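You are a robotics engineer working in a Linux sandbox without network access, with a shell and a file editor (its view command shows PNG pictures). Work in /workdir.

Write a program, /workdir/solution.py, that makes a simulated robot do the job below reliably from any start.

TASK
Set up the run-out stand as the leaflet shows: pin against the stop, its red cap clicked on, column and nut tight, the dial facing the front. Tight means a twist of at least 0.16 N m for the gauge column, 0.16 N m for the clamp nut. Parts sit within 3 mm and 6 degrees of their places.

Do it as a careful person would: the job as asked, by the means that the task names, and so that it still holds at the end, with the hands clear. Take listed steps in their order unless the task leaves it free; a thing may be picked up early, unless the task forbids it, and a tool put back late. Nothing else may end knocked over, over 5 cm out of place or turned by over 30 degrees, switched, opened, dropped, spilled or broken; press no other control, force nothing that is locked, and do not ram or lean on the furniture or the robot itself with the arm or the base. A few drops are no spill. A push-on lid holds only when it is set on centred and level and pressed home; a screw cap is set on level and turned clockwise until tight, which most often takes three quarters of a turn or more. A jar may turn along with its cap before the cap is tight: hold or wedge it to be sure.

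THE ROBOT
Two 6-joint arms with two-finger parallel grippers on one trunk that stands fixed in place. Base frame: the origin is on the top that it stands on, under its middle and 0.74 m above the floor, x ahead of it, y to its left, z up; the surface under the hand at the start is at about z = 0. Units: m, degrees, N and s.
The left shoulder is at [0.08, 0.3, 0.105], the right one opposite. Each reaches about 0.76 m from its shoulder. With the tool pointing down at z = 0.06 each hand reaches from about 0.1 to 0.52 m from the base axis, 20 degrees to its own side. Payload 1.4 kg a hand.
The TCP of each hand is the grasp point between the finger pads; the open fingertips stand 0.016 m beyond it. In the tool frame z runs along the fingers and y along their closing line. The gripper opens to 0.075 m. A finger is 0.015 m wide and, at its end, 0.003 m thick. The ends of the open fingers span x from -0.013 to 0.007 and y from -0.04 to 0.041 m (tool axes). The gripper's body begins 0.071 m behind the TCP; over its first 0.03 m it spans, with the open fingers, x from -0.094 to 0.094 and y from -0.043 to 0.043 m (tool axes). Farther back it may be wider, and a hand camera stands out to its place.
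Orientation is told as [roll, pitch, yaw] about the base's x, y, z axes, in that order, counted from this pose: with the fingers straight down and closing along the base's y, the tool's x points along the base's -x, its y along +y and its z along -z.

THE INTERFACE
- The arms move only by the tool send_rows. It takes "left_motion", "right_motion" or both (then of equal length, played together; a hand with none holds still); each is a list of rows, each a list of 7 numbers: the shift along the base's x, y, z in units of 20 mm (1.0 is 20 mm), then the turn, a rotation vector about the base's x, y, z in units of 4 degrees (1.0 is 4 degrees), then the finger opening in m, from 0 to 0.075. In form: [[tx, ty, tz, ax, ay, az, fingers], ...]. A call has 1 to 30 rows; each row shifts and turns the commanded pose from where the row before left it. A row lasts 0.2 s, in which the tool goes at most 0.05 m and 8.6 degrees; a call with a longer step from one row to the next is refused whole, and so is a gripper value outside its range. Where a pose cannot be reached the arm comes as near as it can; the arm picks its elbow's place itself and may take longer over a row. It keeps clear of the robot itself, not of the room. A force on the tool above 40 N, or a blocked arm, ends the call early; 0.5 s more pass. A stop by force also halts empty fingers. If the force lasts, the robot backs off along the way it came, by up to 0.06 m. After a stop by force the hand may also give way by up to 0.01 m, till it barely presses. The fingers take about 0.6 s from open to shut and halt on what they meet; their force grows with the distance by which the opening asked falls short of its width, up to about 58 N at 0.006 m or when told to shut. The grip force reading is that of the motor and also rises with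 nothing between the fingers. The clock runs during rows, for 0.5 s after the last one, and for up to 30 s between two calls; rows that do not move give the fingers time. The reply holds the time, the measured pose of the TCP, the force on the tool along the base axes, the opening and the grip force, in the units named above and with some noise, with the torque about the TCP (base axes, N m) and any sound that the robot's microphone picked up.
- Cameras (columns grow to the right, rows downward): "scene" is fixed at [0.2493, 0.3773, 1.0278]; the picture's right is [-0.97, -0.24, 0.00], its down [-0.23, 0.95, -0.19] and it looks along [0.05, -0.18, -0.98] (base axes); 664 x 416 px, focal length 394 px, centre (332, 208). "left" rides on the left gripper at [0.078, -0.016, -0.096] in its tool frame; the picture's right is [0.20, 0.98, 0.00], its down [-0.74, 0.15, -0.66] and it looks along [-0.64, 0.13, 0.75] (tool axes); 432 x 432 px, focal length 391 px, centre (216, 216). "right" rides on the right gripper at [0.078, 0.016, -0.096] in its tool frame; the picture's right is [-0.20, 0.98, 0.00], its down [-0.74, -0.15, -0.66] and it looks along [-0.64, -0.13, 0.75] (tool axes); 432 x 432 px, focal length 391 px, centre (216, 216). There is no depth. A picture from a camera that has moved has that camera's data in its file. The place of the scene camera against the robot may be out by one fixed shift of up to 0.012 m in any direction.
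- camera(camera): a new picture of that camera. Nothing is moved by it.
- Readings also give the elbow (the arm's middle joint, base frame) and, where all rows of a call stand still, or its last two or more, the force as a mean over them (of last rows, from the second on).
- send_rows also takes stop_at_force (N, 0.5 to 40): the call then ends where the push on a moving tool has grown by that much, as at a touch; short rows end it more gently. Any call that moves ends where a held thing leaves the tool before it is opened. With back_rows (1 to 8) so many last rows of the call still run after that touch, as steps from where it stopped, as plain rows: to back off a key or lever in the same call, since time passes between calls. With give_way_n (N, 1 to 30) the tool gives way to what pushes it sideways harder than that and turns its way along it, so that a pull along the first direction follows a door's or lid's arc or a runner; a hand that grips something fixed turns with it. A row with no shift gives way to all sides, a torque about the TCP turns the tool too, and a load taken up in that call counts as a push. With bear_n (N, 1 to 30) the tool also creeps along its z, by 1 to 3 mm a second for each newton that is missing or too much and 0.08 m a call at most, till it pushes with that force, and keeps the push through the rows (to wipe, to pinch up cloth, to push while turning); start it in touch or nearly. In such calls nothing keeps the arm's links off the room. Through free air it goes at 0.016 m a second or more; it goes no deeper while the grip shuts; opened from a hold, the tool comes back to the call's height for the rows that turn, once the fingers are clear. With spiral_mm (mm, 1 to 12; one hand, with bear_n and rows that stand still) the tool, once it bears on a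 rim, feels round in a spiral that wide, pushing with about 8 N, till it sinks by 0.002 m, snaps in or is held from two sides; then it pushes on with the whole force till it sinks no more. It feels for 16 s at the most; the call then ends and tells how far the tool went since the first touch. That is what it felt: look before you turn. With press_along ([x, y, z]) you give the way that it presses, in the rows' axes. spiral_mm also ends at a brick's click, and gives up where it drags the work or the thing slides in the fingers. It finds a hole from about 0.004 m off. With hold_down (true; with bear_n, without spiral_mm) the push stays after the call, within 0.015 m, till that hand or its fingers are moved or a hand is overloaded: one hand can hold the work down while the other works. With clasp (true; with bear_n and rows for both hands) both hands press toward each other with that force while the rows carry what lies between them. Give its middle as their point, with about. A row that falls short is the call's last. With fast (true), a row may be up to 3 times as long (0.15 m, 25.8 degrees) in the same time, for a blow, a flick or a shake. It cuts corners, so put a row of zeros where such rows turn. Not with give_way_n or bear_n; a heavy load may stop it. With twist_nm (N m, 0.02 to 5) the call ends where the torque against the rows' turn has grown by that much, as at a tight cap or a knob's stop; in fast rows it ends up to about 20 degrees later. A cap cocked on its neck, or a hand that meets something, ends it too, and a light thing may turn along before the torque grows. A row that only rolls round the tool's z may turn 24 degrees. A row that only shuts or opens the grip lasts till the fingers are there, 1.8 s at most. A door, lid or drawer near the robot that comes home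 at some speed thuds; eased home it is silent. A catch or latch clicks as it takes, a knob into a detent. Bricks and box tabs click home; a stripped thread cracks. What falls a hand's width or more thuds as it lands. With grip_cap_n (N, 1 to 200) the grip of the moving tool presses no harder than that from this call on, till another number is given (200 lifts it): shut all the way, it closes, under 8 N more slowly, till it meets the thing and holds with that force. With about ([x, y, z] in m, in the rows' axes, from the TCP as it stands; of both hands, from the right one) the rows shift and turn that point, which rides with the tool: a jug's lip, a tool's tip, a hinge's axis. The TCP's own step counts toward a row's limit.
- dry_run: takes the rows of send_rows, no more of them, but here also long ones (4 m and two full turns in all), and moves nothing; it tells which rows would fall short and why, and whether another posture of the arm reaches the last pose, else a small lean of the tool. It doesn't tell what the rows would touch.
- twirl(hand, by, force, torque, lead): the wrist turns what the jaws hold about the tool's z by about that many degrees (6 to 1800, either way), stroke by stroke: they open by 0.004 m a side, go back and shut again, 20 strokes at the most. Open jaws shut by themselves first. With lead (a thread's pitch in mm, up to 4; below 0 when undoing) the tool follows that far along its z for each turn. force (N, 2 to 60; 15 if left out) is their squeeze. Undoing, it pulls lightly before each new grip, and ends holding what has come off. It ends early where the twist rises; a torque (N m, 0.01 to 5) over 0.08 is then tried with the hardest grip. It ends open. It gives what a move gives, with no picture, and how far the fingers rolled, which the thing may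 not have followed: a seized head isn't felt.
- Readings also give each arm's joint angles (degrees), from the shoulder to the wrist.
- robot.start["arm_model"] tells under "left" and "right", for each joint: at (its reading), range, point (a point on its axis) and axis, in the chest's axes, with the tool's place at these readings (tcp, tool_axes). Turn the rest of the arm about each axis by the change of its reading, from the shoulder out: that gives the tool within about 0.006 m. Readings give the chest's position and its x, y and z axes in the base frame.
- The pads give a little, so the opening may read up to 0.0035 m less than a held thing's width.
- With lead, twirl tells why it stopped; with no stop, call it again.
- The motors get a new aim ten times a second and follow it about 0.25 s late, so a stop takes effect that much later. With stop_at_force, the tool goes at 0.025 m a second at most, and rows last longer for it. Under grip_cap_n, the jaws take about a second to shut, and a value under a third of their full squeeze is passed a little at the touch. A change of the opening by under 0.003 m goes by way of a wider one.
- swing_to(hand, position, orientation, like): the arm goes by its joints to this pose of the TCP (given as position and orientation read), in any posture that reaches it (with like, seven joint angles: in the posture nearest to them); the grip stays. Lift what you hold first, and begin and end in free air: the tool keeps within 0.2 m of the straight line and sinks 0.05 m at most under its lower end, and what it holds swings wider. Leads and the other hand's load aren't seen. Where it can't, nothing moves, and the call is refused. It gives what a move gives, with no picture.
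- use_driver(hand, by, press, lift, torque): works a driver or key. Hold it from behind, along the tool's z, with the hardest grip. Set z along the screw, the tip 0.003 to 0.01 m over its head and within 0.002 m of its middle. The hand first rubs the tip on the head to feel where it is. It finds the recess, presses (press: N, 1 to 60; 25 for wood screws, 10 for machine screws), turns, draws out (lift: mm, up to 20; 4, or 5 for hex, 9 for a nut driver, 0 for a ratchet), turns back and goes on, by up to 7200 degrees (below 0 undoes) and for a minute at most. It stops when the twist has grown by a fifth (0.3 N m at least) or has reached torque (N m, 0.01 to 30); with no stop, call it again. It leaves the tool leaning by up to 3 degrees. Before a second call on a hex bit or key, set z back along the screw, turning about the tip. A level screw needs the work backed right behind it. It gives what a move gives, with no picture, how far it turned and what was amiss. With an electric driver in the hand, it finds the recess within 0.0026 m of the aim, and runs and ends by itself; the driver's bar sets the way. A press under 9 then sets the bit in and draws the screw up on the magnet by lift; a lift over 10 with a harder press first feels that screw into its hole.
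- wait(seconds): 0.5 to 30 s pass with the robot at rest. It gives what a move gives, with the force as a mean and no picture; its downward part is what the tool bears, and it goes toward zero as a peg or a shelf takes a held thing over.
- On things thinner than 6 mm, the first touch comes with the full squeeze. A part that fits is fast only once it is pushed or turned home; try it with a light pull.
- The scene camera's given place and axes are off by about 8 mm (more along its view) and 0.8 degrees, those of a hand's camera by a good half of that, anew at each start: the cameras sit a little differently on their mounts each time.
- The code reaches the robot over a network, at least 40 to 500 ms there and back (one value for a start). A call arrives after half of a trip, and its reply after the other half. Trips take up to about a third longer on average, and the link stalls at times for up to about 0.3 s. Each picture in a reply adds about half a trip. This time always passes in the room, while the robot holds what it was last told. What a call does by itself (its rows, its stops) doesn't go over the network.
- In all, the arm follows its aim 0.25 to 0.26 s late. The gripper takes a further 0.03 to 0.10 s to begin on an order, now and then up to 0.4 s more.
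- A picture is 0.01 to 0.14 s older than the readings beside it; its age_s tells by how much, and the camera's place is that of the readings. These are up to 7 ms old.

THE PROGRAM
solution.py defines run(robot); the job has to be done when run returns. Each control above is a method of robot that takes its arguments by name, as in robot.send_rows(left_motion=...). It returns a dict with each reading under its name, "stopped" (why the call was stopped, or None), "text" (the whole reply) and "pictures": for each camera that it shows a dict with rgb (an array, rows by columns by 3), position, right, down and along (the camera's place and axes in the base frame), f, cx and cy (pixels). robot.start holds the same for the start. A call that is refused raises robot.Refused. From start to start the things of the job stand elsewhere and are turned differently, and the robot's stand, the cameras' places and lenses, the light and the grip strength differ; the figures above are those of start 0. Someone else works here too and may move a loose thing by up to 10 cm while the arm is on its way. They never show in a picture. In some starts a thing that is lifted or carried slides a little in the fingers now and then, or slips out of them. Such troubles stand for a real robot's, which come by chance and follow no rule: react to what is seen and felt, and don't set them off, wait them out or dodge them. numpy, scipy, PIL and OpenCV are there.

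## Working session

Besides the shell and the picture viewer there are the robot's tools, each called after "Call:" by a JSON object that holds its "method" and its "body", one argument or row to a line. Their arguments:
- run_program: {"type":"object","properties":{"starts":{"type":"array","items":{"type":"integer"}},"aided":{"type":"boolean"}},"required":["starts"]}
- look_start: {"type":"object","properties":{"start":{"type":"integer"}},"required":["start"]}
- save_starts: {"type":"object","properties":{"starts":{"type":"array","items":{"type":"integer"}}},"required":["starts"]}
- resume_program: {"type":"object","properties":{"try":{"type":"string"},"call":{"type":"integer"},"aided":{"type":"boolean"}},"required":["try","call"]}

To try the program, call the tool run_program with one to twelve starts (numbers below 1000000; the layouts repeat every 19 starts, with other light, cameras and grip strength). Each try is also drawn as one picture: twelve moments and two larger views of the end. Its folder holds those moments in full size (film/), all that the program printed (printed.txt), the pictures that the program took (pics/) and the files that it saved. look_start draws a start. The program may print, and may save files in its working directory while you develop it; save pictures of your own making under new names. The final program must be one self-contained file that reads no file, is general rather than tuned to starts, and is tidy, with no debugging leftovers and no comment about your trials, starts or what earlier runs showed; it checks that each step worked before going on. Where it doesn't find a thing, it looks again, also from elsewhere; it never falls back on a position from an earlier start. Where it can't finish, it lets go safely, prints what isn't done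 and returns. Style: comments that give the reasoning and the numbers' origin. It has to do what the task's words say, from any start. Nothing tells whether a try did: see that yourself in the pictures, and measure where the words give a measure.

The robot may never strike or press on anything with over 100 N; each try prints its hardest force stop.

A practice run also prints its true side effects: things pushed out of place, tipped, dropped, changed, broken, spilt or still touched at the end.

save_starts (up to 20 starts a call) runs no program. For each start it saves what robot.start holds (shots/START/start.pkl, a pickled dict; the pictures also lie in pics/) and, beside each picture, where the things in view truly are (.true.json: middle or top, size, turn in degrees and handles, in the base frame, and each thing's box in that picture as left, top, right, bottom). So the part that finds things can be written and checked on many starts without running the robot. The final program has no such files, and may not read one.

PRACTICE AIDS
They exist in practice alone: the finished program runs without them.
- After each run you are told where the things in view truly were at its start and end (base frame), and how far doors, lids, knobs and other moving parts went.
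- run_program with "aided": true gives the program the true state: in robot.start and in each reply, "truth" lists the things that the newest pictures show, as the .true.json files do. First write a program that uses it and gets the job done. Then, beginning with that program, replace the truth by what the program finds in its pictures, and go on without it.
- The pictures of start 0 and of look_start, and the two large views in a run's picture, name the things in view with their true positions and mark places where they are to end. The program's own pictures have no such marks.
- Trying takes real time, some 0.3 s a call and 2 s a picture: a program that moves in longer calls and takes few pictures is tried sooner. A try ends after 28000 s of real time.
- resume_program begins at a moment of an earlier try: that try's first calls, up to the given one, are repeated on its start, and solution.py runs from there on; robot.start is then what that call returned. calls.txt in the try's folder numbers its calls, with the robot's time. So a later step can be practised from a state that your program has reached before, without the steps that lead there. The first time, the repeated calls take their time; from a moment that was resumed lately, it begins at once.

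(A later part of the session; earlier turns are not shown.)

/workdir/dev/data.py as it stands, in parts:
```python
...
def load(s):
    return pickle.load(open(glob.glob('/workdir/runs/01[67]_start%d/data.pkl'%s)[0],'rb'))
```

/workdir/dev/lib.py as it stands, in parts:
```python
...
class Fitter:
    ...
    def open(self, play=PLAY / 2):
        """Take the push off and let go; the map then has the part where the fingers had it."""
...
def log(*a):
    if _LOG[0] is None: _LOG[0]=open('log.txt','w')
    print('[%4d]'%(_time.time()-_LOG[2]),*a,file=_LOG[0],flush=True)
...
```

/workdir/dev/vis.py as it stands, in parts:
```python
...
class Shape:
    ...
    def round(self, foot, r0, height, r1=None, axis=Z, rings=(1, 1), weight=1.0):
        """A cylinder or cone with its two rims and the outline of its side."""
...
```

View /workdir/tmp/m.png

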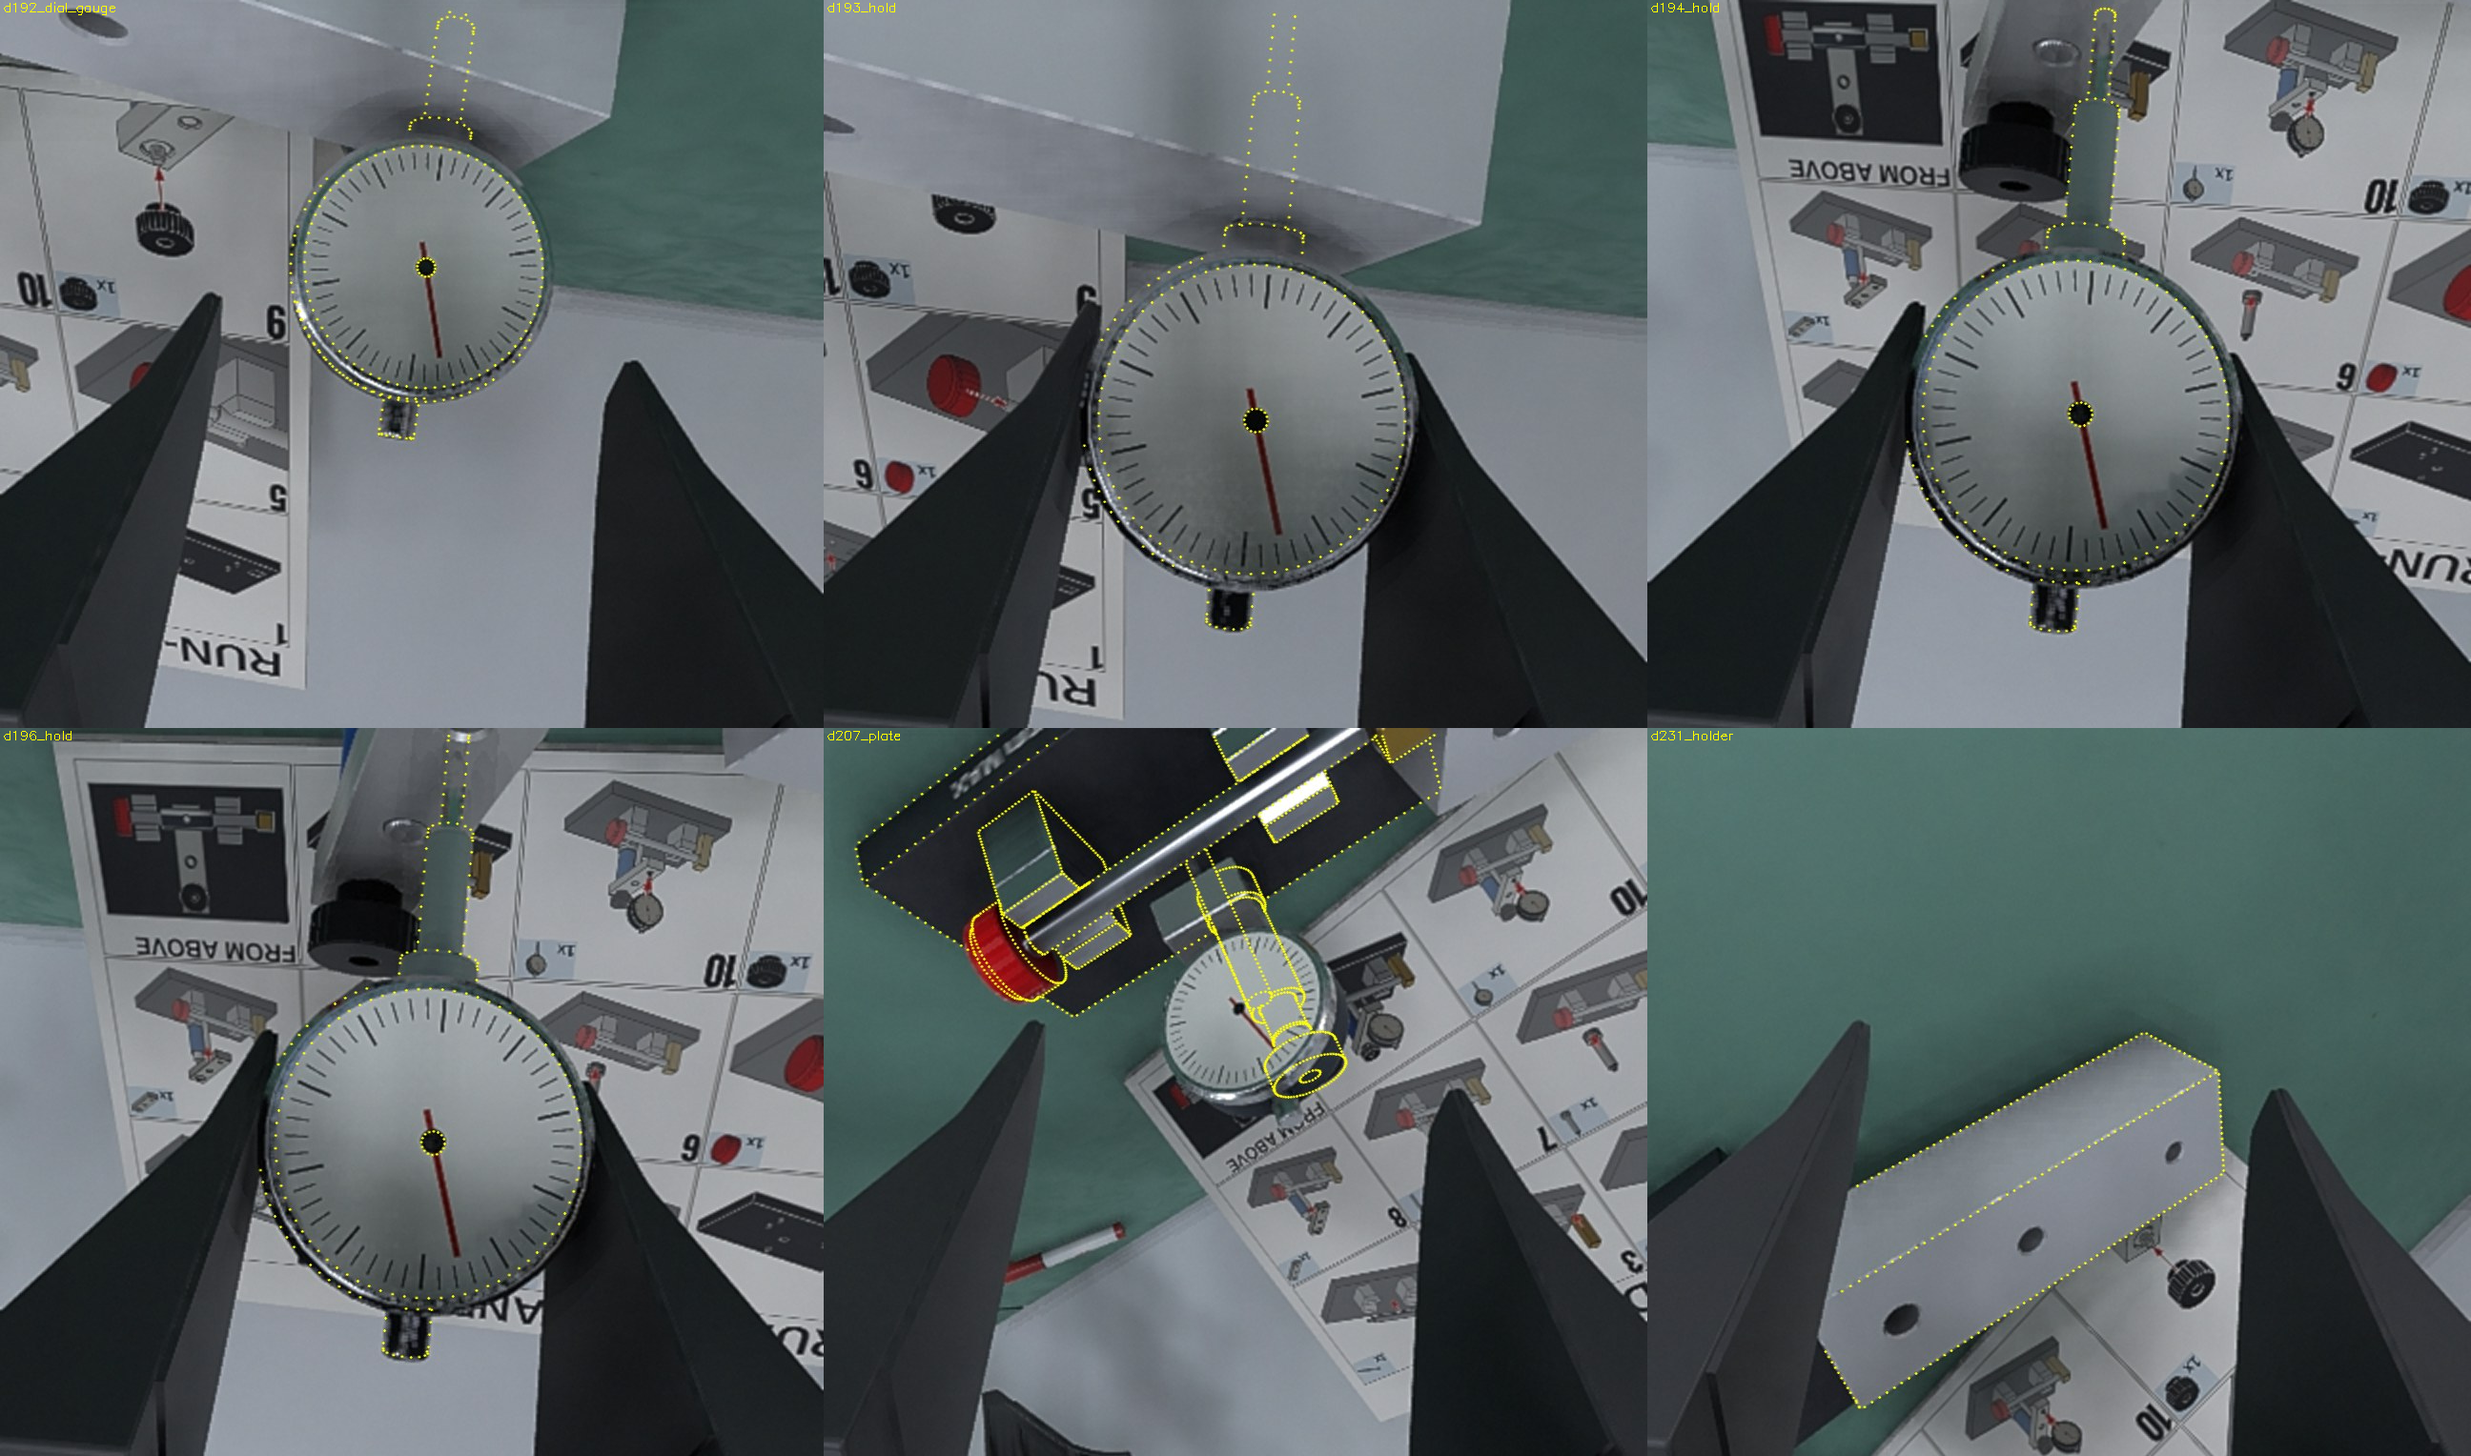

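```bash
cd /workdir; grep -n "def tap" -A14 dev/*.py | grep -v "^dev/lib" | head -30; ls runs/029_start7 | grep -v jpg | tr '\n' ' '; grep -n "HOLDER\|HOLES\|^DIAL\|^PIN\b\|^ROD" src/b_parts.py
```

```text
dev/debug.py:22:def tap(h,aim,n,options):
dev/debug.py-23-    extra={k:v for k,v in h.reply.items() if k not in h.robot.start and 'mean force' not in k and 'joints allow' not in k and k!='stops so far'}
dev/debug.py-24-    if extra: log('   KEYS',str(extra)[:400])
dev/debug.py-25-    _TAP.append(dict(side=h.side,t=h.reply['time'],aim=h.arm.solve(aim),q=h.q,n=n,opt=options,stopped=h.reply['stopped'],force=h.force,moment=h.reply[h.side+'_moment'],joints=h.reply[h.side+'_joint angles']))
dev/debug.py-26-    if len(_TAP)%10==0: _pickle.dump(_TAP,open('tap.pkl','wb'))
dev/debug.py-27-def dump(b,number,attempt):
dev/debug.py-28-    s=b.survey
dev/debug.py-29-    _pickle.dump(dict(side=b.hand.side,q=b.hand.q,errors=s.errors,mount=s.mount,spots=b.spots,barred=b.hand.barred,things=[(t.kind.name,b.pose(t),t.seat,t is b.held) for t in b.things]),open('state_%02d_%d.pkl'%(number,attempt),'wb'))
dev/debug.py-30-_TRUE={}
dev/debug.py-31-_NAMES={'test pin':'stepped test pin','red cap':'turning cap','base plate':'stand base','holder':'gauge holder'}
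dev/debug.py-32-def note_truth(reply):
dev/debug.py-33-    L=reply.get('truth') or []
dev/debug.py-34-    L=L['things'] if isinstance(L,dict) else L
dev/debug.py-35-    for n in {t['name'] for t in L}: _TRUE[n]=[(t['centre'],t['yaw'],t['tilt']) for t in L if t['name']==n]
dev/debug.py-36-    return L
--
calls.txt film film.png log.txt lost_146.pkl lost_148.pkl lost_233.pkl pics printed.txt solution.py state_00_0.pkl state_01_0.pkl state_02_0.pkl state_02_1.pkl state_02_2.pkl state_02_3.pkl state_02_4.pkl state_02_5.pkl state_02_6.pkl state_02_7.pkl state_02_8.pkl state_02_9.pkl state_03_0.pkl state_04_0.pkl state_05_0.pkl state_06_0.pkl state_07_0.pkl state_08_0.pkl state_08_1.pkl state_08_2.pkl state_08_3.pkl state_08_4.pkl state_08_5.pkl state_09_0.pkl state_10_0.pkl state_10_1.pkl state_10_2.pkl state_10_3.pkl tap.pkl 24:HOLDER_TOP, DIAL_HUB = 46.0, 72.5
99:    return Shape(3).box((-88, -27, 0), (88, 27, HOLDER_TOP))
159:HOLDER = Kind('holder', gauge_holder(), 2)
166:PIN = Kind('test pin', test_pin(), ROUND, falls=[LYING], depth=7,
178:ROD = Kind('guide rod', guide_rod(), ROUND, True, falls=[LYING], depth=11,
189:DIAL = Kind('dial gauge', dial_gauge(), falls=[ON_EDGE, ON_EDGE.T], depth=40,
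199:HOLES = {PIN: (62, 8), ROD: (8, 18), DIAL: (-62, 6)}      # along the holder, and the height of the hole's floor
```

```bash
cd /workdir; cat src/b_parts.py | sed -n 1,214p
```

```text
# ---------------------------------------------------------------- the hand and the parts, in millimetres

# Cuts through a finger in tool axes: z, x at its back and front, y inside and outside from half the opening.
FINGER = np.array([(13.4, -4.8, 7.0, -0.2, 2.7), (-12.9, -28.6, 6.9, 0.7, 7.5), (-52, -62.7, 7.1, 3.2, 23.7)])
OPEN = 0.075


def fingers(gap):
    shape = Shape(2.5)
    for side in (-1, 1):
        cuts = [np.array([(x, side * (gap / 2 / MM + y), z) for x, y in ((back, i), (front, i), (front, o), (back, o))])
                for z, back, front, i, o in FINGER]
        shape.line(cuts[0][0], cuts[0][1]).line(cuts[0][1], cuts[0][2])
        for a, b in zip(cuts, cuts[1:]):
            shape.solid(np.r_[a, b]).line(a[0], b[0]).line(a[2], b[2]).line(a[1], b[1], weight=0.3)
    return shape


# The sizes of the parts were measured in close-ups of the hand cameras. Each part's frame lies in the middle
# of its foot. On the plate, x runs from the stop to the cap and y from the front to the back.
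PLATE_TOP, PIN_LINE, SOCKET, DOWELS, ROD_HOLE, STUD = 22.0, -33.5, -85.2, 45.1, 8.5, 44.5
HOLDER_TOP, DIAL_HUB = 46.0, 72.5


def base_plate():
    shape = Shape(4).box((-103.9, -65.8, 2.6), (103.9, 65.8, PLATE_TOP))
    shape.spacing = 1.5
    # What shows of a hole in the black plate is the foot of its 1.5 mm chamfer.
    shape.loop([(SOCKET + 8.5 * a, PIN_LINE + 8.5 * b, PLATE_TOP - 1.5) for a, b in ((-1, -1), (1, -1), (1, 1), (-1, 1))], 1.5 * Z)
    shape.ring((0, ROD_HOLE, PLATE_TOP - 1.5), 5.2, sunk=1.5)
    pegs = [(a * DOWELS, PIN_LINE + 13 * b, 3, 6.6) for a in (-1, 1) for b in (-1, 1)] + [(0, STUD, 4, 5.5)]
    for x, y, radius, height in pegs:
        shape.ring((x, y, PLATE_TOP + height), radius).block((x - 2, y - 2, PLATE_TOP), (x + 2, y + 2, PLATE_TOP + 6))
    return shape


def vee_block():
    outline = (-22, 0), (22, 0), (22, 40), (12, 40), (0, 28), (-12, 40), (-22, 40)
    shape = Shape().prism([(-13, y, z) for y, z in outline], 26 * X).block((-13, -22, 0), (13, 22, 28))
    for side in (-1, 1):
        shape.solid([(x, side * y, z) for x in (-13, 13) for y, z in ((0, 28), (22, 28), (22, 40), (12, 40))])
    return shape


def end_stop():
    return Shape().box((-8, -8, 0), (8, 8, 61.4))


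def test_pin():
    # The ends weigh more, as only they tell where along its length it lies.
    return Shape(2.5).lathe([(6, 0.4, 2), (6, 137.8, 2)]).join(pin_step(), np.eye(4))


def pin_step():
    return Shape(1).lathe([(4, 137.8, 0), (4, 149.5, 0.7)])


def red_cap():
    return Shape().lathe([(18, 0, 1), (18, 13.1, 0.5), (15.3, 16.6, 0.5)]).ring((0, 0, 0), 5.2, weight=0.7)


def gauge_column():
    return Shape().lathe([(13.9, 0, 1), (13.7, 15, 1), (8, 15, 0.5), (8, 81.6, 1), (3.8, 81.6, 0), (3.8, 88.6, 0.5)])


def height_sleeve():
    return Shape().lathe([(12, 0, 1), (12, 50.7, 1)]).ring((0, 0, 50.2), 8.4, sunk=0.6)


def guide_rod():
    return Shape(2).lathe([(5, 0.5, 2.5), (5, 93.5, 2.5)])


def gauge_arm():
    return Shape(2.5).box((-15, -54, 0), (15, 54, 15.9)).join(arm_holes(), np.eye(4))


def arm_holes():
    shape = Shape()
    for (y, radius), (face, way) in itertools.product(((38, 8.3), (2, 5.3), (-40, 4.2)), ((15.9, Z), (0, -Z))):
        shape.ring(y * Y + face * Z - way, radius, way, sunk=1).ring(y * Y + face * Z, radius + 1, way, weight=0.5)
    return shape


def clamp_nut():
    return Shape().lathe([(8.5, 0, 1), (8.5, 9.5, 0), (15.8, 9.5, 1), (15.8, 20.3, 1)]).ring((0, 0, 20.3), 4.5, weight=0.5)


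def dial_gauge():
    body = [(25, -9.6, 1), (28, -8.7, 0), (28, -3.6, 1), (27.5, -3.6, 0), (27.5, 9.5, 1)]
    stem = [(1.8, 0, 0.3), (1.8, 17.5, 0), (4, 17.5, 1), (4, 40.4, 0), (6.8, 40.4, 1), (6.8, 46, 0)]
    shape = Shape(2).lathe(body, (0, 0, DIAL_HUB), Y).ring((0, -9.9, DIAL_HUB), 1.9, Y, weight=0.5)
    return shape.lathe(stem).lathe([(3.9, 100, 0), (3.9, 108.5, 1)])


def gauge_holder():
    return Shape(3).box((-88, -27, 0), (88, 27, HOLDER_TOP))


def leaflet():
    shape = Shape(6).prism([(-210, -96, 0), (-210, 96, 0), (-210, 39, 265)], 420 * X)
    shape.solid([(x, y, z) for x in (-210, 210) for y, z in ((-96, 0), (96, 0), (39, 265))])
    return shape


# pose: of the tool in the part's frame; width: of the part between the pads; cost: how much it is disliked.
Grip = namedtuple('Grip', 'pose width cost')
MAT, RED, BLUE, BRASS, GREY = range(5)      # grey stands for white and black too
STEEP = range(-10, 51, 10)


def grips(point, width, tilts, best, heading=0, deep=0, cost=0.0):
    """Grips that bring the pads, deep mm beyond the TCP, to a point of the part.

    The fingers lean by each tilt toward the heading; the camera then is under them.
    """
    return [Grip(at(*point, about(Z, heading) @ about(Y, -tilt) @ DOWN) @ at(0, 0, -deep), width * MM,
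                 cost + abs(tilt - best) / 25) for tilt in tilts]


def makeshifts(point, width, deeps, heading=0, cost=2.0, step=10):
    """Grips from all round, for a part that has fallen over; the nearer to the fingertips, the less sure."""
    return [grips(point, width, [tilt], tilt, heading, deep, cost + deep / 8)[0] for tilt in range(0, 360, step) for deep in deeps]


def rescues(heights, width, deep):
    """Grips toward the ends of a long part, for getting it out of a corner."""
    return [grip for z in heights for grip in grips((0, 0, z), width, (-110, -90, -70, 70, 90, 110), 0, deep=deep, cost=1)]


class Kind:
    """One kind of thing, and how it is handled."""

    def __init__(self, name, shape, folds=1, flips=False, colour=GREY, falls=(), grips=(), depth=0, way=Z):
        self.name, self.shape, self.colour, self.grips = name, shape, colour, grips
        self.depth, self.way = depth * MM, way      # how far it slides home, and from which side of the plate
        points = np.concatenate([*shape.corners, shape.edges[:, :3]])
        self.middle = (points.min(0) + points.max(0)) / 2
        self.radius = np.linalg.norm(points - self.middle, axis=1).max()
        volumes = [ConvexHull(corners).volume for corners in shape.corners]
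        self.balance = np.average([corners.mean(0) for corners in shape.corners], 0, volumes)
        centred = frame(p=self.middle)
        self.turns = np.array([frame(about(Z, 360 * i / folds)) for i in range(folds)])     # that leave it the same
        if flips:
            self.turns = np.r_[self.turns, centred @ frame(about(Y, 180)) @ inv(centred) @ self.turns]
        # How it can lie on the table, with its middle over the origin, and after how many degrees that looks the same.
        self.stances = []
        for R in [np.eye(3), *falls]:
            place = -R @ self.middle * [1, 1, 0] - (points @ R[2]).min() * Z * bool(self.stances)
            self.stances.append((frame(R, place), 360 / (self.turns[:, :3, :3] @ R[2] @ R[2] > 0.999).sum()))


WALL = Shape().block((-900, 90, 0), (900, 300, 900))      # in the leaflet's frame: nothing behind it is safe
ROUND = 24
LYING, ON_EDGE, OVER = about(Y, 90), about(X, 90), about(Y, 180)
PLATE = Kind('base plate', base_plate())
HOLDER = Kind('holder', gauge_holder(), 2)
LEAFLET = Kind('leaflet', leaflet())
VEE = Kind('vee block', vee_block(), 2, falls=[LYING, ON_EDGE, OVER], depth=9,
           grips=grips((0, 0, 26), 44, STEEP, 5) + grips((0, 0, 22), 26, STEEP, 5, 90, cost=0.5)
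           + makeshifts((0, 0, 22), 44, (3, 8)) + makeshifts((0, 0, 20), 26, (2, 7), 90))
STOP = Kind('end stop', end_stop(), 4, True, BRASS, [LYING], depth=11,
            grips=grips((0, 0, 46), 16, STEEP, 10) + makeshifts((0, 0, 38), 16, (7, 10)) + rescues([54], 16, 8))
PIN = Kind('test pin', test_pin(), ROUND, falls=[LYING], depth=7,
           grips=[grip for z in (66, 76, 88) for grip in grips((0, 0, z), 12, range(35, 76, 10), 60, deep=6)
                  + grips((0, 0, z), 12, (-75, -65, -55), -65, deep=6, cost=0.5)]
           + makeshifts((0, 0, 74), 12, (10, 12)) + rescues((20, 46, 102, 126), 12, 11))
CAP = Kind('red cap', red_cap(), ROUND, colour=RED, falls=[OVER, LYING, about(Y, 128)], depth=12, way=X,
           grips=grips((0, 0, 11), 36, (0, 20, 30, 35, 40, 50, 60, 70, 80), 70, deep=9)
           + makeshifts((0, 0, 11), 36, (9,)) + makeshifts((0, 0, 6), 36, (9,)))
COLUMN = Kind('gauge column', gauge_column(), ROUND, falls=[about(Y, 94.2)], depth=7,
              grips=grips((0, 0, 62), 16, STEEP, 0) + makeshifts((0, 0, 42), 16, (6, 9)) + rescues((24, 68), 16, 7))
SLEEVE = Kind('height sleeve', height_sleeve(), ROUND, True, BLUE, [LYING], depth=74,
              grips=grips((0, 0, 36), 24, STEEP, 10) + grips((0, 0, 26), 24, STEEP, 10, cost=0.5)
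              + makeshifts((0, 0, 32), 24, (4, 8)) + rescues([44], 24, 8))
ROD = Kind('guide rod', guide_rod(), ROUND, True, falls=[LYING], depth=11,
           grips=grips((0, 0, 70), 10, STEEP, 20) + grips((0, 0, 80), 10, STEEP, 20)
           + makeshifts((0, 0, 62), 10, (11, 13)) + rescues((47, 84), 10, 12))
ARM = Kind('gauge arm', gauge_arm(), 1, True, falls=[LYING], depth=23,
           grips=[grip for heading in (90, -90) for y in (-36, -25, -14, -3, 8, 20, 32)
                  for grip in grips((0, y, 11), 30, range(-30, 41, 10), 0, heading, 8, (y / 20) ** 2)]
           + [grip for heading in (90, -90) for y in (-46, 46) for grip in grips((0, y, 12), 30, range(-50, 51, 10), 0, heading, 10, 6)]
           + [grip._replace(pose=at(0, 0, 8, LYING) @ grip.pose) for heading in (90, -90)
              for y in (-35, 0, 35) for grip in grips((0, y, 9), 16, (-20, 0, 20, 40), 0, heading, 9, 2 + abs(y) / 20)])
NUT = Kind('clamp nut', clamp_nut(), ROUND, falls=[OVER, LYING, about(Y, 52.5)], depth=7,
           grips=grips((0, 0, 15), 32, range(0, 41, 10), 0, deep=5) + makeshifts((0, 0, 15), 32, (7,)) + makeshifts((0, 0, 12), 32, (11,)))
DIAL = Kind('dial gauge', dial_gauge(), falls=[ON_EDGE, ON_EDGE.T], depth=40,
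            grips=grips((0, -2, DIAL_HUB), 56, range(0, 61, 10), 30, 90) + grips((0, 0, 75), 20, range(0, 61, 10), 30, cost=1)
            + grips((0, 0, 75), 20, range(0, 61, 10), 30, 180, cost=1)
            + [grip for heading in (90, -90) for grip in makeshifts((0, 0, DIAL_HUB), 56, (6, 10), heading)])

SCREWED = COLUMN, NUT
SWINGING = ARM, DIAL        # even under a tight nut they have some degrees of play round the column
# Two parts look much the same end for end: the edges that tell, and the turn that takes one way into the other.
TELLTALES = {PIN: (pin_step().fill(PIN.shape, np.eye(4)), at(0, 0, 138.2, OVER)),
             ARM: (arm_holes().fill(ARM.shape, np.eye(4)), frame(about(Z, 180)))}
HOLES = {PIN: (62, 8), ROD: (8, 18), DIAL: (-62, 6)}      # along the holder, and the height of the hole's floor

# The leaflet's steps, with each part's place on the plate. A 12 mm pin lies 6 * sqrt(2) above the root of a vee.
SEAT = 22.6     # the plate's true top; its edge, which is what shows, is chamfered
PIN_HEIGHT = SEAT + 28 + 8.5
STEPS = [(VEE, at(-DOWELS, PIN_LINE, SEAT)),
         (VEE, at(DOWELS, PIN_LINE, SEAT)),
         (STOP, at(SOCKET, PIN_LINE, SEAT - 11.6)),
         (PIN, at(SOCKET + 8, PIN_LINE, PIN_HEIGHT, LYING)),
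         (CAP, at(SOCKET + 8 + 138, PIN_LINE, PIN_HEIGHT, LYING)),
         (COLUMN, at(0, STUD, SEAT)),
         (SLEEVE, at(0, STUD, SEAT + 16.4)),
         (ROD, at(0, ROD_HOLE, SEAT - 11.6)),
         (ARM, at(0, STUD - 38, SEAT + 67)),
         (NUT, at(0, STUD, SEAT + 83)),
         (DIAL, at(0, PIN_LINE, PIN_HEIGHT + 6.4))]
```

```bash
cd /workdir; cat > dev/t40.py <<'E'
import pickle,glob,re,sys,numpy as np,os
np.set_printoptions(precision=1,suppress=True,linewidth=150)
# forces round the lift of a part from the holder
for run in sorted(glob.glob('../runs/029_*')+glob.glob('../runs/025_*')):
    calls=[l.split() for l in open(run+'/calls.txt')]
    tap=pickle.load(open(run+'/tap.pkl','rb'))
    L=open(run+'/log.txt').read().split('\n')
    for name,step in (('dial gauge',10),):
        i=[k for k,l in enumerate(L) if 'STEP %d'%step in l]
        if not i: continue
        t0=float(re.search(r't=(\d+)',L[i[0]]).group(1))
        T=[t for t in tap if t['t']>t0]
        # find the grip: n==2 and then the lift
        for k,t in enumerate(T):
            if t['n']==2 and T[k+1]['n']>=8 and k>3:
                print(run[8:],'grip',t['force'],'lift',T[k+1]['force'],np.array(T[k+1]['moment']).round(2)*100,'lag',np.degrees(T[k+1]['aim']-T[k+1]['q']).round(2)*10,'next',T[k+2]['force'],T[k+3]['force'])
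                break
E
cd tmp; python ../dev/t40.py
```

```text
025_start0 grip [-4.4  0.3  0.6] lift [-2.6 -0.2 -2.5] [ 3. -2.  2.] lag [ 1.   2.7 -6.7  5.5  5.8  0.5] next [ 0.2  0.5 -0.6] [ 1.2  0.5 -0.1]
025_start10 grip [1.  0.5 2.8] lift [-0.3  0.5 -3.3] [-2. -2. -4.] lag [-0.1  0.3 -9.   5.4 -1.1 -0.2] next [ 0.4  0.8 -0.8] [ 0.4  0.1 -0.4]
025_start11 grip [-2.6 -0.9 -1.5] lift [-3.2 -1.1 -1.3] [ 1. -5.  0.] lag [  3.6   5.4 -11.3  10.5   3.9   5.3] next [ 0.7 -1.  -0.7] [0.8 0.5 0.5]
025_start12 grip [ 2.5 -0.1  2.9] lift [-0.5 -0.3 -1.2] [ 2. -4.  2.] lag [ -0.4   4.8 -17.5  14.   -1.5   3. ] next [-0.6 -0.6 -1. ] [ 1.2 -1.2 -0.4]
025_start17 grip [-4.  -0.5  0.7] lift [-3.4 -0.2 -2.6] [-1. -4.  1.] lag [ 0.4  5.  -9.7  7.4  2.   3.8] next [ 0.8  0.4 -1.3] [ 0.6  0.3 -0.5]
025_start18 grip [-4.1 -0.4 -0.2] lift [-3.3  0.  -2.7] [-2. -2. -1.] lag [ 0.2 -3.7  7.9 -3.9  1.4  2.9] next [-1.5  0.1 -2.3] [-1.7  0.6 -2.9]
025_start2 grip [-1.8 -1.4  0. ] lift [-1.5  0.2 -0.5] [-1. -4.  0.] lag [-0.8  0.1 -1.9  2.8 -0.4 -2. ] next [-0.5  0.6 -2.9] [ 0.2 -0.3 -0.6]
025_start3 grip [0.1 0.6 0.5] lift [-1.  -0.5 -2.6] [ 2. -6.  1.] lag [-0.6  0.7 -4.4  5.8 -2.6  4. ] next [ 1.   0.3 -0.5] [ 0.1  0.  -0.3]
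025_start6 grip [1.  0.9 3.9] lift [-3.3  0.3 -1.9] [-1.  1. -2.] lag [ -0.2   7.9 -14.    9.3   0.5   3.5] next [ 0.4  0.5 -0.2] [ 0.8  0.3 -0.7]
025_start9 grip [-2.  -0.4  0.9] lift [-1.9 -0.8 -3.1] [ 4. -4. -1.] lag [-0.1  2.  -8.1  5.1  7.1  2. ] next [ 0.1  0.1 -0.9] [ 0.9  0.1 -0.4]
029_start1 grip [1.1 0.4 0. ] lift [-2.1 -1.2 -2.2] [ 3. -3.  5.] lag [-0.9  1.4 -2.2  3.8  4.7 -2.8] next [-0.4 -0.3 -1.8] [ 0.4  0.6 -0.7]
029_start10 grip [-1.2  0.7  2.5] lift [ 0.5 -0.2 -2.2] [ 0. -2.  0.] lag [-0.2 -1.3 -4.5  3.9  1.7  3.3] next [ 1.1  0.9 -1.4] [ 0.5  0.7 -0.7]
029_start11 grip [1.1 0.8 4.4] lift [-3.2 -0.7 -2.1] [0. 0. 4.] lag [-0.5  2.2 -2.5  4.2 -0.1  6.2] next [ 1.2  1.6 -0.6] [-0.1  0.6 -0.3]
029_start12 grip [-2.8 -0.8 -0.8] lift [-2.4  0.5 -0.5] [-3.  0. -1.] lag [-0.   1.4 -2.1  5.1 -1.5  2.5] next [ 0.2 -0.7  0. ] [ 1.2 -0.2 -0.3]
029_start14 grip [-0.1 -0.6  0.9] lift [-0.5 -1.3 -3.4] [ 2. -3. -2.] lag [-0.3 -2.3 -0.2  4.7 -0.9 -2.4] next [ 0.7  0.4 -2.9] [ 1.6  1.5 -0.9]
029_start17 grip [-2.8  0.   0.3] lift [-3.2 -0.2 -2.9] [-1. -2.  1.] lag [ -1.6   8.4 -16.9  12.   -2.4   0. ] next [ 0.7 -0.8 -0.6] [ 1.1 -0.2 -0.1]
029_start2 grip [-3.  -0.5  0.3] lift [-3.1  0.1 -1.9] [ 3. -2.  4.] lag [ -0.9   6.5 -11.6   8.2   4.1  -2.6] next [ 0.7  0.9 -2.7] [ 1.5  0.9 -0.4]
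029_start7 grip [-3.3 -1.   1.9] lift [-2.9 -0.6 -8. ] [ 13. -38.  -2.] lag [  2.   -1.8  -6.6   2.5  20.6 -12.3] next [ 0.8  0.9 -0.5] [-1.4 -0.1 -2. ]
029_start8 grip [-3.3 -0.5  0.9] lift [-3.4 -0.8 -3.6] [-1. -2. -2.] lag [ 0.4 -0.6  0.3 -0.9 -5.1 -0.3] next [ 1.4 -0.8 -1.2] [-0.7  0.7 -0.6]
029_start9 grip [0.4 0.3 5.7] lift [-2.3 -0.8 -2.2] [-1. -2. -1.] lag [  1.4   3.2 -10.   10.   -0.6   4.5] next [ 0.7 -0.1 -0.6] [ 0.3  0.8 -1.5]
```

```bash
cd /workdir; ls dev | tr '\n' ' '; echo; for r in runs/029_start* runs/025_start*; do echo -n "${r:5} "; grep -E "located red cap|push home|pushed" $r/log.txt | sed 's/  */ /g; s/\[ /[/g; s/ \]/]/g; s/^\[[ 0-9]*\] //; s/located red cap//; s/\/-*[0-9]*\/[0-9]* \[.*$//' | awk '{ if ($1=="push"||$1=="pushed") printf "%s ", $0; else printf "| z%s T%s ", $4, $(NF-2) } END {print ""}' | cut -c1-250; done; grep -h "located \(gauge arm\|dial\)" runs/029_start{8,9,11,12,14,17}/log.txt | sed 's/.*TRUE//' | tr '\n' ';'
```

```text
arm.py ba.py basefit.py build.py capsum.py data.py debug.py ed.py explore_head.py fing0.py fitparts.py kin.py lg.sh lib.py mc.py mont.py screwsum.py seed.py sm.py st.py t1.py t10.py t11.py t12.py t13.py t14.py t15.py t16.py t17.py t18.py t19.py t2.py t20.py t21.py t22.py t23.py t24.py t25.py t26.py t27.py t28.py t29.py t3.py t30.py t31.py t32.py t33.py t34.py t35.py t36.py t37.py t38.py t39.py t4.py t40.py t5.py t6.py t7.py t8.py t9.py vis.py x1.py x2.py x3.py x4.py x5.py x6.py x_drop.py x_keep.py 
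029_start1 | z-0.2 T[-0.8 | z0.19 T[0.6 | z0.37 T[0.6 | z0.54 T[0.6 | z0.6 T[0.6 | z0.56 T[0.6 | z0.91 T[0.6 
029_start10 | z1.81 T[1.1 push home 1.8 [-10. -5.8 2.7] [180. 60. -150.] pushed [3.1 -4.4 0.2] | z-0.71 T[-1.1 | z0.14 T[-0.2 | z0.09 T[-0.2 
029_start11 | z1.04 T[0.8 | z0.9 T[0.8 | z0.83 T[0.8 | z0.62 T[0.8 
029_start12 | z0.82 T[0.3 | z1.07 T[1.1 
029_start14 | z-0.75 T[-1.2 | z-0.21 T[0.1 | z-0.13 T[0.1 | z-0.16 T[0.1 
029_start17 | z0.58 T[-0.6 | z1.21 T[0.1 push home 1.2 [-11.2 -3. 2.7] [180. 60. -165.] pushed [-3.2 -5.8 -0.6] | z-1.36 T[-2. 
029_start18 | z-0.21 T[-1.3 | z0.07 T[-0.4 | z0.06 T[-0.4 | z0.06 T[-0.4 | z0.1 T[-0.4 
029_start2 | z0.07 T[-0.5 | z0.19 T[0.8 | z0.24 T[0.8 
029_start5 | z-0.11 T[0.1 | z0.12 T[0.1 | z0.14 T[0.1 
029_start7 | z-0.42 T[-0.4 | z-0.24 T[0.4 | z-0.05 T[0.4 | z2.84 T[2.7 push home 2.8 [-10. -5.8 2.7] [180. -60. 30.] pushed [-10.9 2.8 11.1] | z-1.31 T[-1.8 
029_start8 | z-0.25 T[-0.9 | z0.23 T[0.1 
029_start9 | z-0.48 T[-1.4 | z-0.09 T[-0.6 
025_start0 
025_start10 
025_start11 
025_start12 
025_start17 
025_start18 
025_start2 
025_start3 
025_start6 
025_start7 
025_start8 | z3.91 T[4.5 
025_start9 
 [-0.3 -0.2 -1.5]/0/4 [12.0, -134.0]; [-2.2  0.4 -0.5]/-4/2 [10.0, -161.0]; [-0.2  0.5  0.3]/-1/1 [10.0, -161.0]; [ 0.3 -0.1 -1.6]/0/4 [-84.0, -144.0]; [-2.5  0.3 -0.6]/-4/2 [-85.0, -145.0]; [-1.7  0.3  0.2]/0/0 [-85.0, -145.0]; [ 1.1 -0.8 -1.5]/0/4 [-3.0, -118.0]; [-3.3 -0.3 -0.5]/-6/2 [-7.0, -92.0]; [ 0.6 -0.1  0.3]/-1/0 [-7.0, -92.0]; [ 0.5 -0.9 -1.6]/0/4 [-172.0, -162.0]; [-1.6  0.  -0.6]/-4/2 [-172.0, -153.0]; [-0.1 -0.4  0.2]/-1/1 [-172.0, -153.0]; [ 0.5 -0.1 -1.5]/0/4 [33.0, -52.0]; [-3.6  0.7 -0.5]/-5/2 [34.0, -67.0]; [-0.9 -0.7  0.3]/0/3 [34.0, -67.0]; [-0.   0.7 -0.5]/0/2 [34.0, -67.0]; [ 0.5 -1.   0.3]/0/3 [34.0, -67.0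]; [-0.   0.7 -0.5]/0/2 [34.0, -67.0]; [0.7 0.4 0.3]/0/1 [34.0, -67.0]; [-0.3 -0.1 -1.5]/0/4 [-45.0, -172.0]; [-4.5  0.2 -0.5]/-6/2 [-46.0, 180.0]; [-0.3 -1.   0.3]/0/2 [-46.0, 180.0];
```

```bash
cd /workdir; sed -n 36,90p dev/debug.py; cat dev/st.py; cat dev/x_drop.py
```

```text
    return L
def true(kind): return _TRUE.get(_NAMES.get(kind.name,kind.name))
_VIEWS=[]
def keep(b,thing,views,last,hints):
    s=b.survey
    _pickle.dump(dict(side=b.hand.side,start={k:v for k,v in b.hand.robot.start.items()},q=b.hand.q,errors=s.errors,mount=s.mount,kind=thing.kind.name,last=last,hints=hints,true=true(thing.kind),
      things=[(t.kind.name,b.pose(t),t.seat) for t in b.things if t is not thing],views=[(v.picture,v.q,v.gap) for v in views[:12]]),open('lost_%03d.pkl'%_LOG[1],'wb'))
def judge(job):
    for c in ('scene',job.bench.hand.side): note_truth(job.robot.camera(camera=c))
    if not true(PLATE): return ''
    c,yaw,_=true(PLATE)[0];P=frame(about(Z,yaw),[c[0],c[1],0]);out=[]
    for kind,seat in STEPS:
        want=apply(seat,kind.middle)
        for c,y,t in true(kind) or []:
            d=(apply(inv(P),np.array(c))-want)*1000
            if np.linalg.norm(d)<40: out.append('%s %.1f%s'%(kind.name.split()[0 if kind in(DIAL,VEE) else 1],np.linalg.norm(d),'/%d/%d'%((y-yaw+180)%360-180,t) if kind in(ARM,DIAL) else ''))
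    return 't=%.0f '%job.bench.hand.reply['time']+', '.join(out)
def judge_one(bench,kind):
    if not true(PLATE): return ''
    c,yaw,_=true(PLATE)[0];P=frame(about(Z,yaw),[c[0],c[1],0]);out=[]
    for k,seat in STEPS:
        for c,y,t in (true(kind) or []) if k is kind else []:
            d=(apply(inv(P),np.array(c))-apply(seat,kind.middle))*1000
            if np.linalg.norm(d)<40: out.append('TRUE %s/%d/%d'%(d.round(1),(y-yaw+90)%180-90,t))
    return ' '.join(out)
from lib import *
import pickle,time,sys,lib
BYNAME={k.name:k for k in (PLATE,HOLDER,LEAFLET,VEE,STOP,PIN,CAP,COLUMN,SLEEVE,ROD,ARM,NUT,DIAL)}
class R: pass
def state(run,name):
    D=pickle.load(open('/workdir/runs/%s/%s.pkl'%(run,name),'rb'));r=R()
    r.start=D.get('start') or pickle.load(open('/workdir/shots/%d/start.pkl'%(int(run.split('start')[1])%19),'rb'))
    hands=[Hand(r,x) for x in('left','right')];h,idle=hands if D['side']=='left' else hands[::-1]
    idle.q=np.r_[idle.q[0],Hand.DRAWN_IN];h.q=D['q'];s=h.survey
    b=Bench(h,robot_body(hands,[idle]));s.errors=D['errors'];s.mount=D['mount'];b.spots=D.get('spots',[])
    for n,pose,seat,*held in D['things']:
        t=b.plate if n==PLATE.name else Thing(BYNAME[n]);b.enter(t,pose,doubt(1,1));t.seat=seat
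        if held and held[0]: b.held,b.hold=t,inv(h.tool)@pose
    s.errors=D['errors'];s.mount=D['mount']
    return b,D

# dev only: let go of the part in mid-carry, to exercise the recovery
import random as _random
_DROP=dict(done=set(),job=None)
_reach=Space.reach; _must=Hand.must; _row=Hand._row; _step=Job.step
def _step2(self,number):
    _DROP['job']=self;_DROP['n']=number
    return _step(self,number)
def _reach2(self,goal,speed=0.035,then=()):
    n=_DROP.get('n')
    self.hand.doom=self.load is not None and n not in _DROP['done'] and n in DROP_STEPS and _random.random()<DROP_P
    try: return _reach(self,goal,speed,then)
    finally: self.hand.doom=False
def _must2(self,postures,**o):
    if getattr(self,'doom',False) and len(postures)>4:
        _DROP['done'].add(_DROP['n']);self.doom=False
        k=_random.randint(2,len(postures)-2);self.count=k;w=self.width
        _must(self,postures[:k+4],**o);self.count=None
        log('  INDUCED',k,len(postures),show(self.tool))
        self.width=None;self.grip(w+0.012);self.width=w
        raise Dropped('induced')
    return _must(self,postures,**o)
def _row2(self,step):
    if getattr(self,'count',None) is not None:
        self.count-=1
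        if self.count==0: self.opening=min(OPEN,self.width+0.012)
    return _row(self,step)
Space.reach=_reach2;Hand.must=_must2;Hand._row=_row2;Job.step=_step2
DROP_STEPS=range(11);DROP_P=0.6
```

```bash
cd /workdir; sed -n '331,412p' runs/029_start18/log.txt | grep -v "slide\|stroke\|tempered\| plate score\| seat \|doubtful\|located" | sed 's/  */ /g; s/\[ /[/g; s/ \]/]/g' | cut -c1-170; echo; sed -n '376,430p' runs/029_start5/log.txt | grep -v "slide\|stroke\|tempered\| plate score\| seat \|doubtful\|located" | sed 's/  */ /g; s/\[ /[/g; s/ \]/]/g' | cut -c1-170
```

```text
[1111] STEP 8 gauge arm t=693
[1111] plan gauge arm direct inf
[1112] STEP 8 gauge arm no grip on the gauge arm is within reach t=693
[1135] plan gauge arm direct inf
[1136] STEP 8 gauge arm no grip on the gauge arm is within reach t=720
[1144] shove [79.6 131.3 19.4] [-180. 0. 174.9] [40.63 81.42 0.]
[1154] STEP 8 gauge arm the gauge arm is not where it was t=738
[1156] rank gauge arm 0 0 [] []
[1156] rank gauge arm 0 0 [] []
[1156] rank gauge arm 0 0 [] []
[1207] no route [-98. -5. 74. 99. 0. 0.]
[1362] rank gauge arm 26 14 [0.49, 0.49, 0.48, 0.43] [257.4 -343.5 2.1] [2.8 -6.3 105.4]
[1362] no route [-56. 59. 31. 58. 50. 29.]
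[1362] truly [([0.126, 0.265, 0.008], 176.0, 0)]
[1362] STEP 8 gauge arm the gauge arm is not to be found t=818
[1397] STEP 8 gauge arm the gauge arm is not where it was t=876
[1397] rank gauge arm 0 0 [] []
[1398] rank gauge arm 0 0 [] []
[1398] rank gauge arm 0 0 [] []
[1441] no route [-98. -5. 74. 99. 0. 0.]
[1555] rank gauge arm 26 14 [0.47, 0.46, 0.44, 0.44] [257.4 -346.2 -0.4] [-1.3 5.1 -74.4]
[1555] truly [([0.126, 0.265, 0.008], 176.0, 0)]
[1555] STEP 8 gauge arm the gauge arm is not to be found t=954

[1374] STEP 8 gauge arm t=937
[1374] plan gauge arm direct 2.7
[1379] pick gauge arm [0. -14. 19.] [-180. 0. -90.] [-87. -13. 116. 77. 2. 62.]
[1379] sight gauge arm score 0.01 len 226 [-0.17 0.16 0.19 0. 0.03 0.11] 138
[1380] sight gauge arm score 0.01 len 226 [-0.95 1.17 -0.19 -0.14 -0.02 0.53] 139
[1380] STEP 8 gauge arm the gauge arm is not where it was t=944
[1397] rank gauge arm 2 14 [0.76, 0.61, 0.53] [84. 183.1 0.] [0. -0.3 134.1]
[1398] found gauge arm [84. 183. 8.] TRUE [([0.082, 0.182, 0.008], 134.0, 0)] 140
[1398] sight gauge arm score 0.84 len 272 [0.7 0.71 -0.01 0.06 -0.2 -0.14] 141
[1398] way round gauge arm 109.9
[1398] way round gauge arm 109.9
[1398] way round gauge arm 109.9
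[1398] way round gauge arm 109.9
[1398] truly [([0.082, 0.182, 0.008], 134.0, 0)]
[1401] plan gauge arm direct 12.2
[1407] no route [-94. -29. 125. 77. 8. 41.]
[1407] STEP 8 gauge arm no grip on the gauge arm is within reach t=968
[1419] shove [35.8 135.6 19.4] [180. 0. 11.9] [25.82 25.09 0.]
[1424] STEP 8 gauge arm the gauge arm is not where it was t=989
[1425] rank gauge arm 0 0 [] []
[1425] rank gauge arm 0 0 [] []
[1425] rank gauge arm 0 0 [] []
[1471] no route [-99. -5. 74. 99. 0. 0.]
[1597] rank gauge arm 26 14 [0.78, 0.59, 0.57, 0.56] [90.8 188. 0.9] [0.9 -0.7 134.2]
[1597] found gauge arm [91. 188. 9.] TRUE [([0.087, 0.187, 0.008], 134.0, 0)] 142
[1597] sight gauge arm score 0.82 len 195 [-2.74 0.51 0.8 -0.44 3.17 0.01] 143
[1598] sight gauge arm score 0.82 len 214 [-0.05 -0.25 0.76 0.14 0.98 0.07] 144
[1598] way round gauge arm 130.9
[1598] way round gauge arm 130.9
[1598] way round gauge arm 130.9
[1598] way round gauge arm 130.9
[1598] truly [([0.087, 0.187, 0.008], 134.0, 0)]
[1598] plan gauge arm direct inf
[1610] STEP 8 gauge arm no grip on the gauge arm is within reach t=1077
[1617] shove [41.5 140.4 19.4] [-180. 0. 135.2] [25.89 25.02 0.]
[1622] STEP 8 gauge arm the gauge arm is not where it was t=1123
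[1623] rank gauge arm 0 0 [] []
[1623] rank gauge arm 0 0 [] []
[1623] rank gauge arm 0 0 [] []
[1671] no route [-99. -5. 74. 99. 0. 0.]
[1800] rank gauge arm 26 14 [0.61, 0.61, 0.56, 0.55] [251.3 -335.1 8.3] [1.7 3.7 104.5]
[1819] rank gauge arm 2 15 [0.63, 0.63, 0.55, 0.55] [738.1 182.3 17.5] [171.3 80.6 50.6]
[1819] found gauge arm [734. 176. 16.] TRUE [([0.103, 0.204, 0.008], 135.0, 0)] 145
[1820] sight gauge arm score 0.76 len 155 [0.88 0.16 0.49 0.12 -0.01 0.84] 146
[1820] way round gauge arm 1.0
[1823] sight gauge arm score 0.04 len 157 [0.48 0.23 0.09 -0.02 0.04 0.36] 147
[1823] way round gauge arm 1.0
[1823] way round gauge arm 1.0
[1825] sight gauge arm score 0.07 len 146 [2.21 -3.62 4.68 0.19 -0.49 -0.83] 148
[1825] way round gauge arm 1.0
[1825] truly [([0.103, 0.204, 0.008], 135.0, 0)]
[1826] plan gauge arm direct inf
[1827] STEP 8 gauge arm no grip on the gauge arm is within reach t=1263
[1827] STEP 8 gauge arm the arm cannot get at the gauge arm t=1263
```

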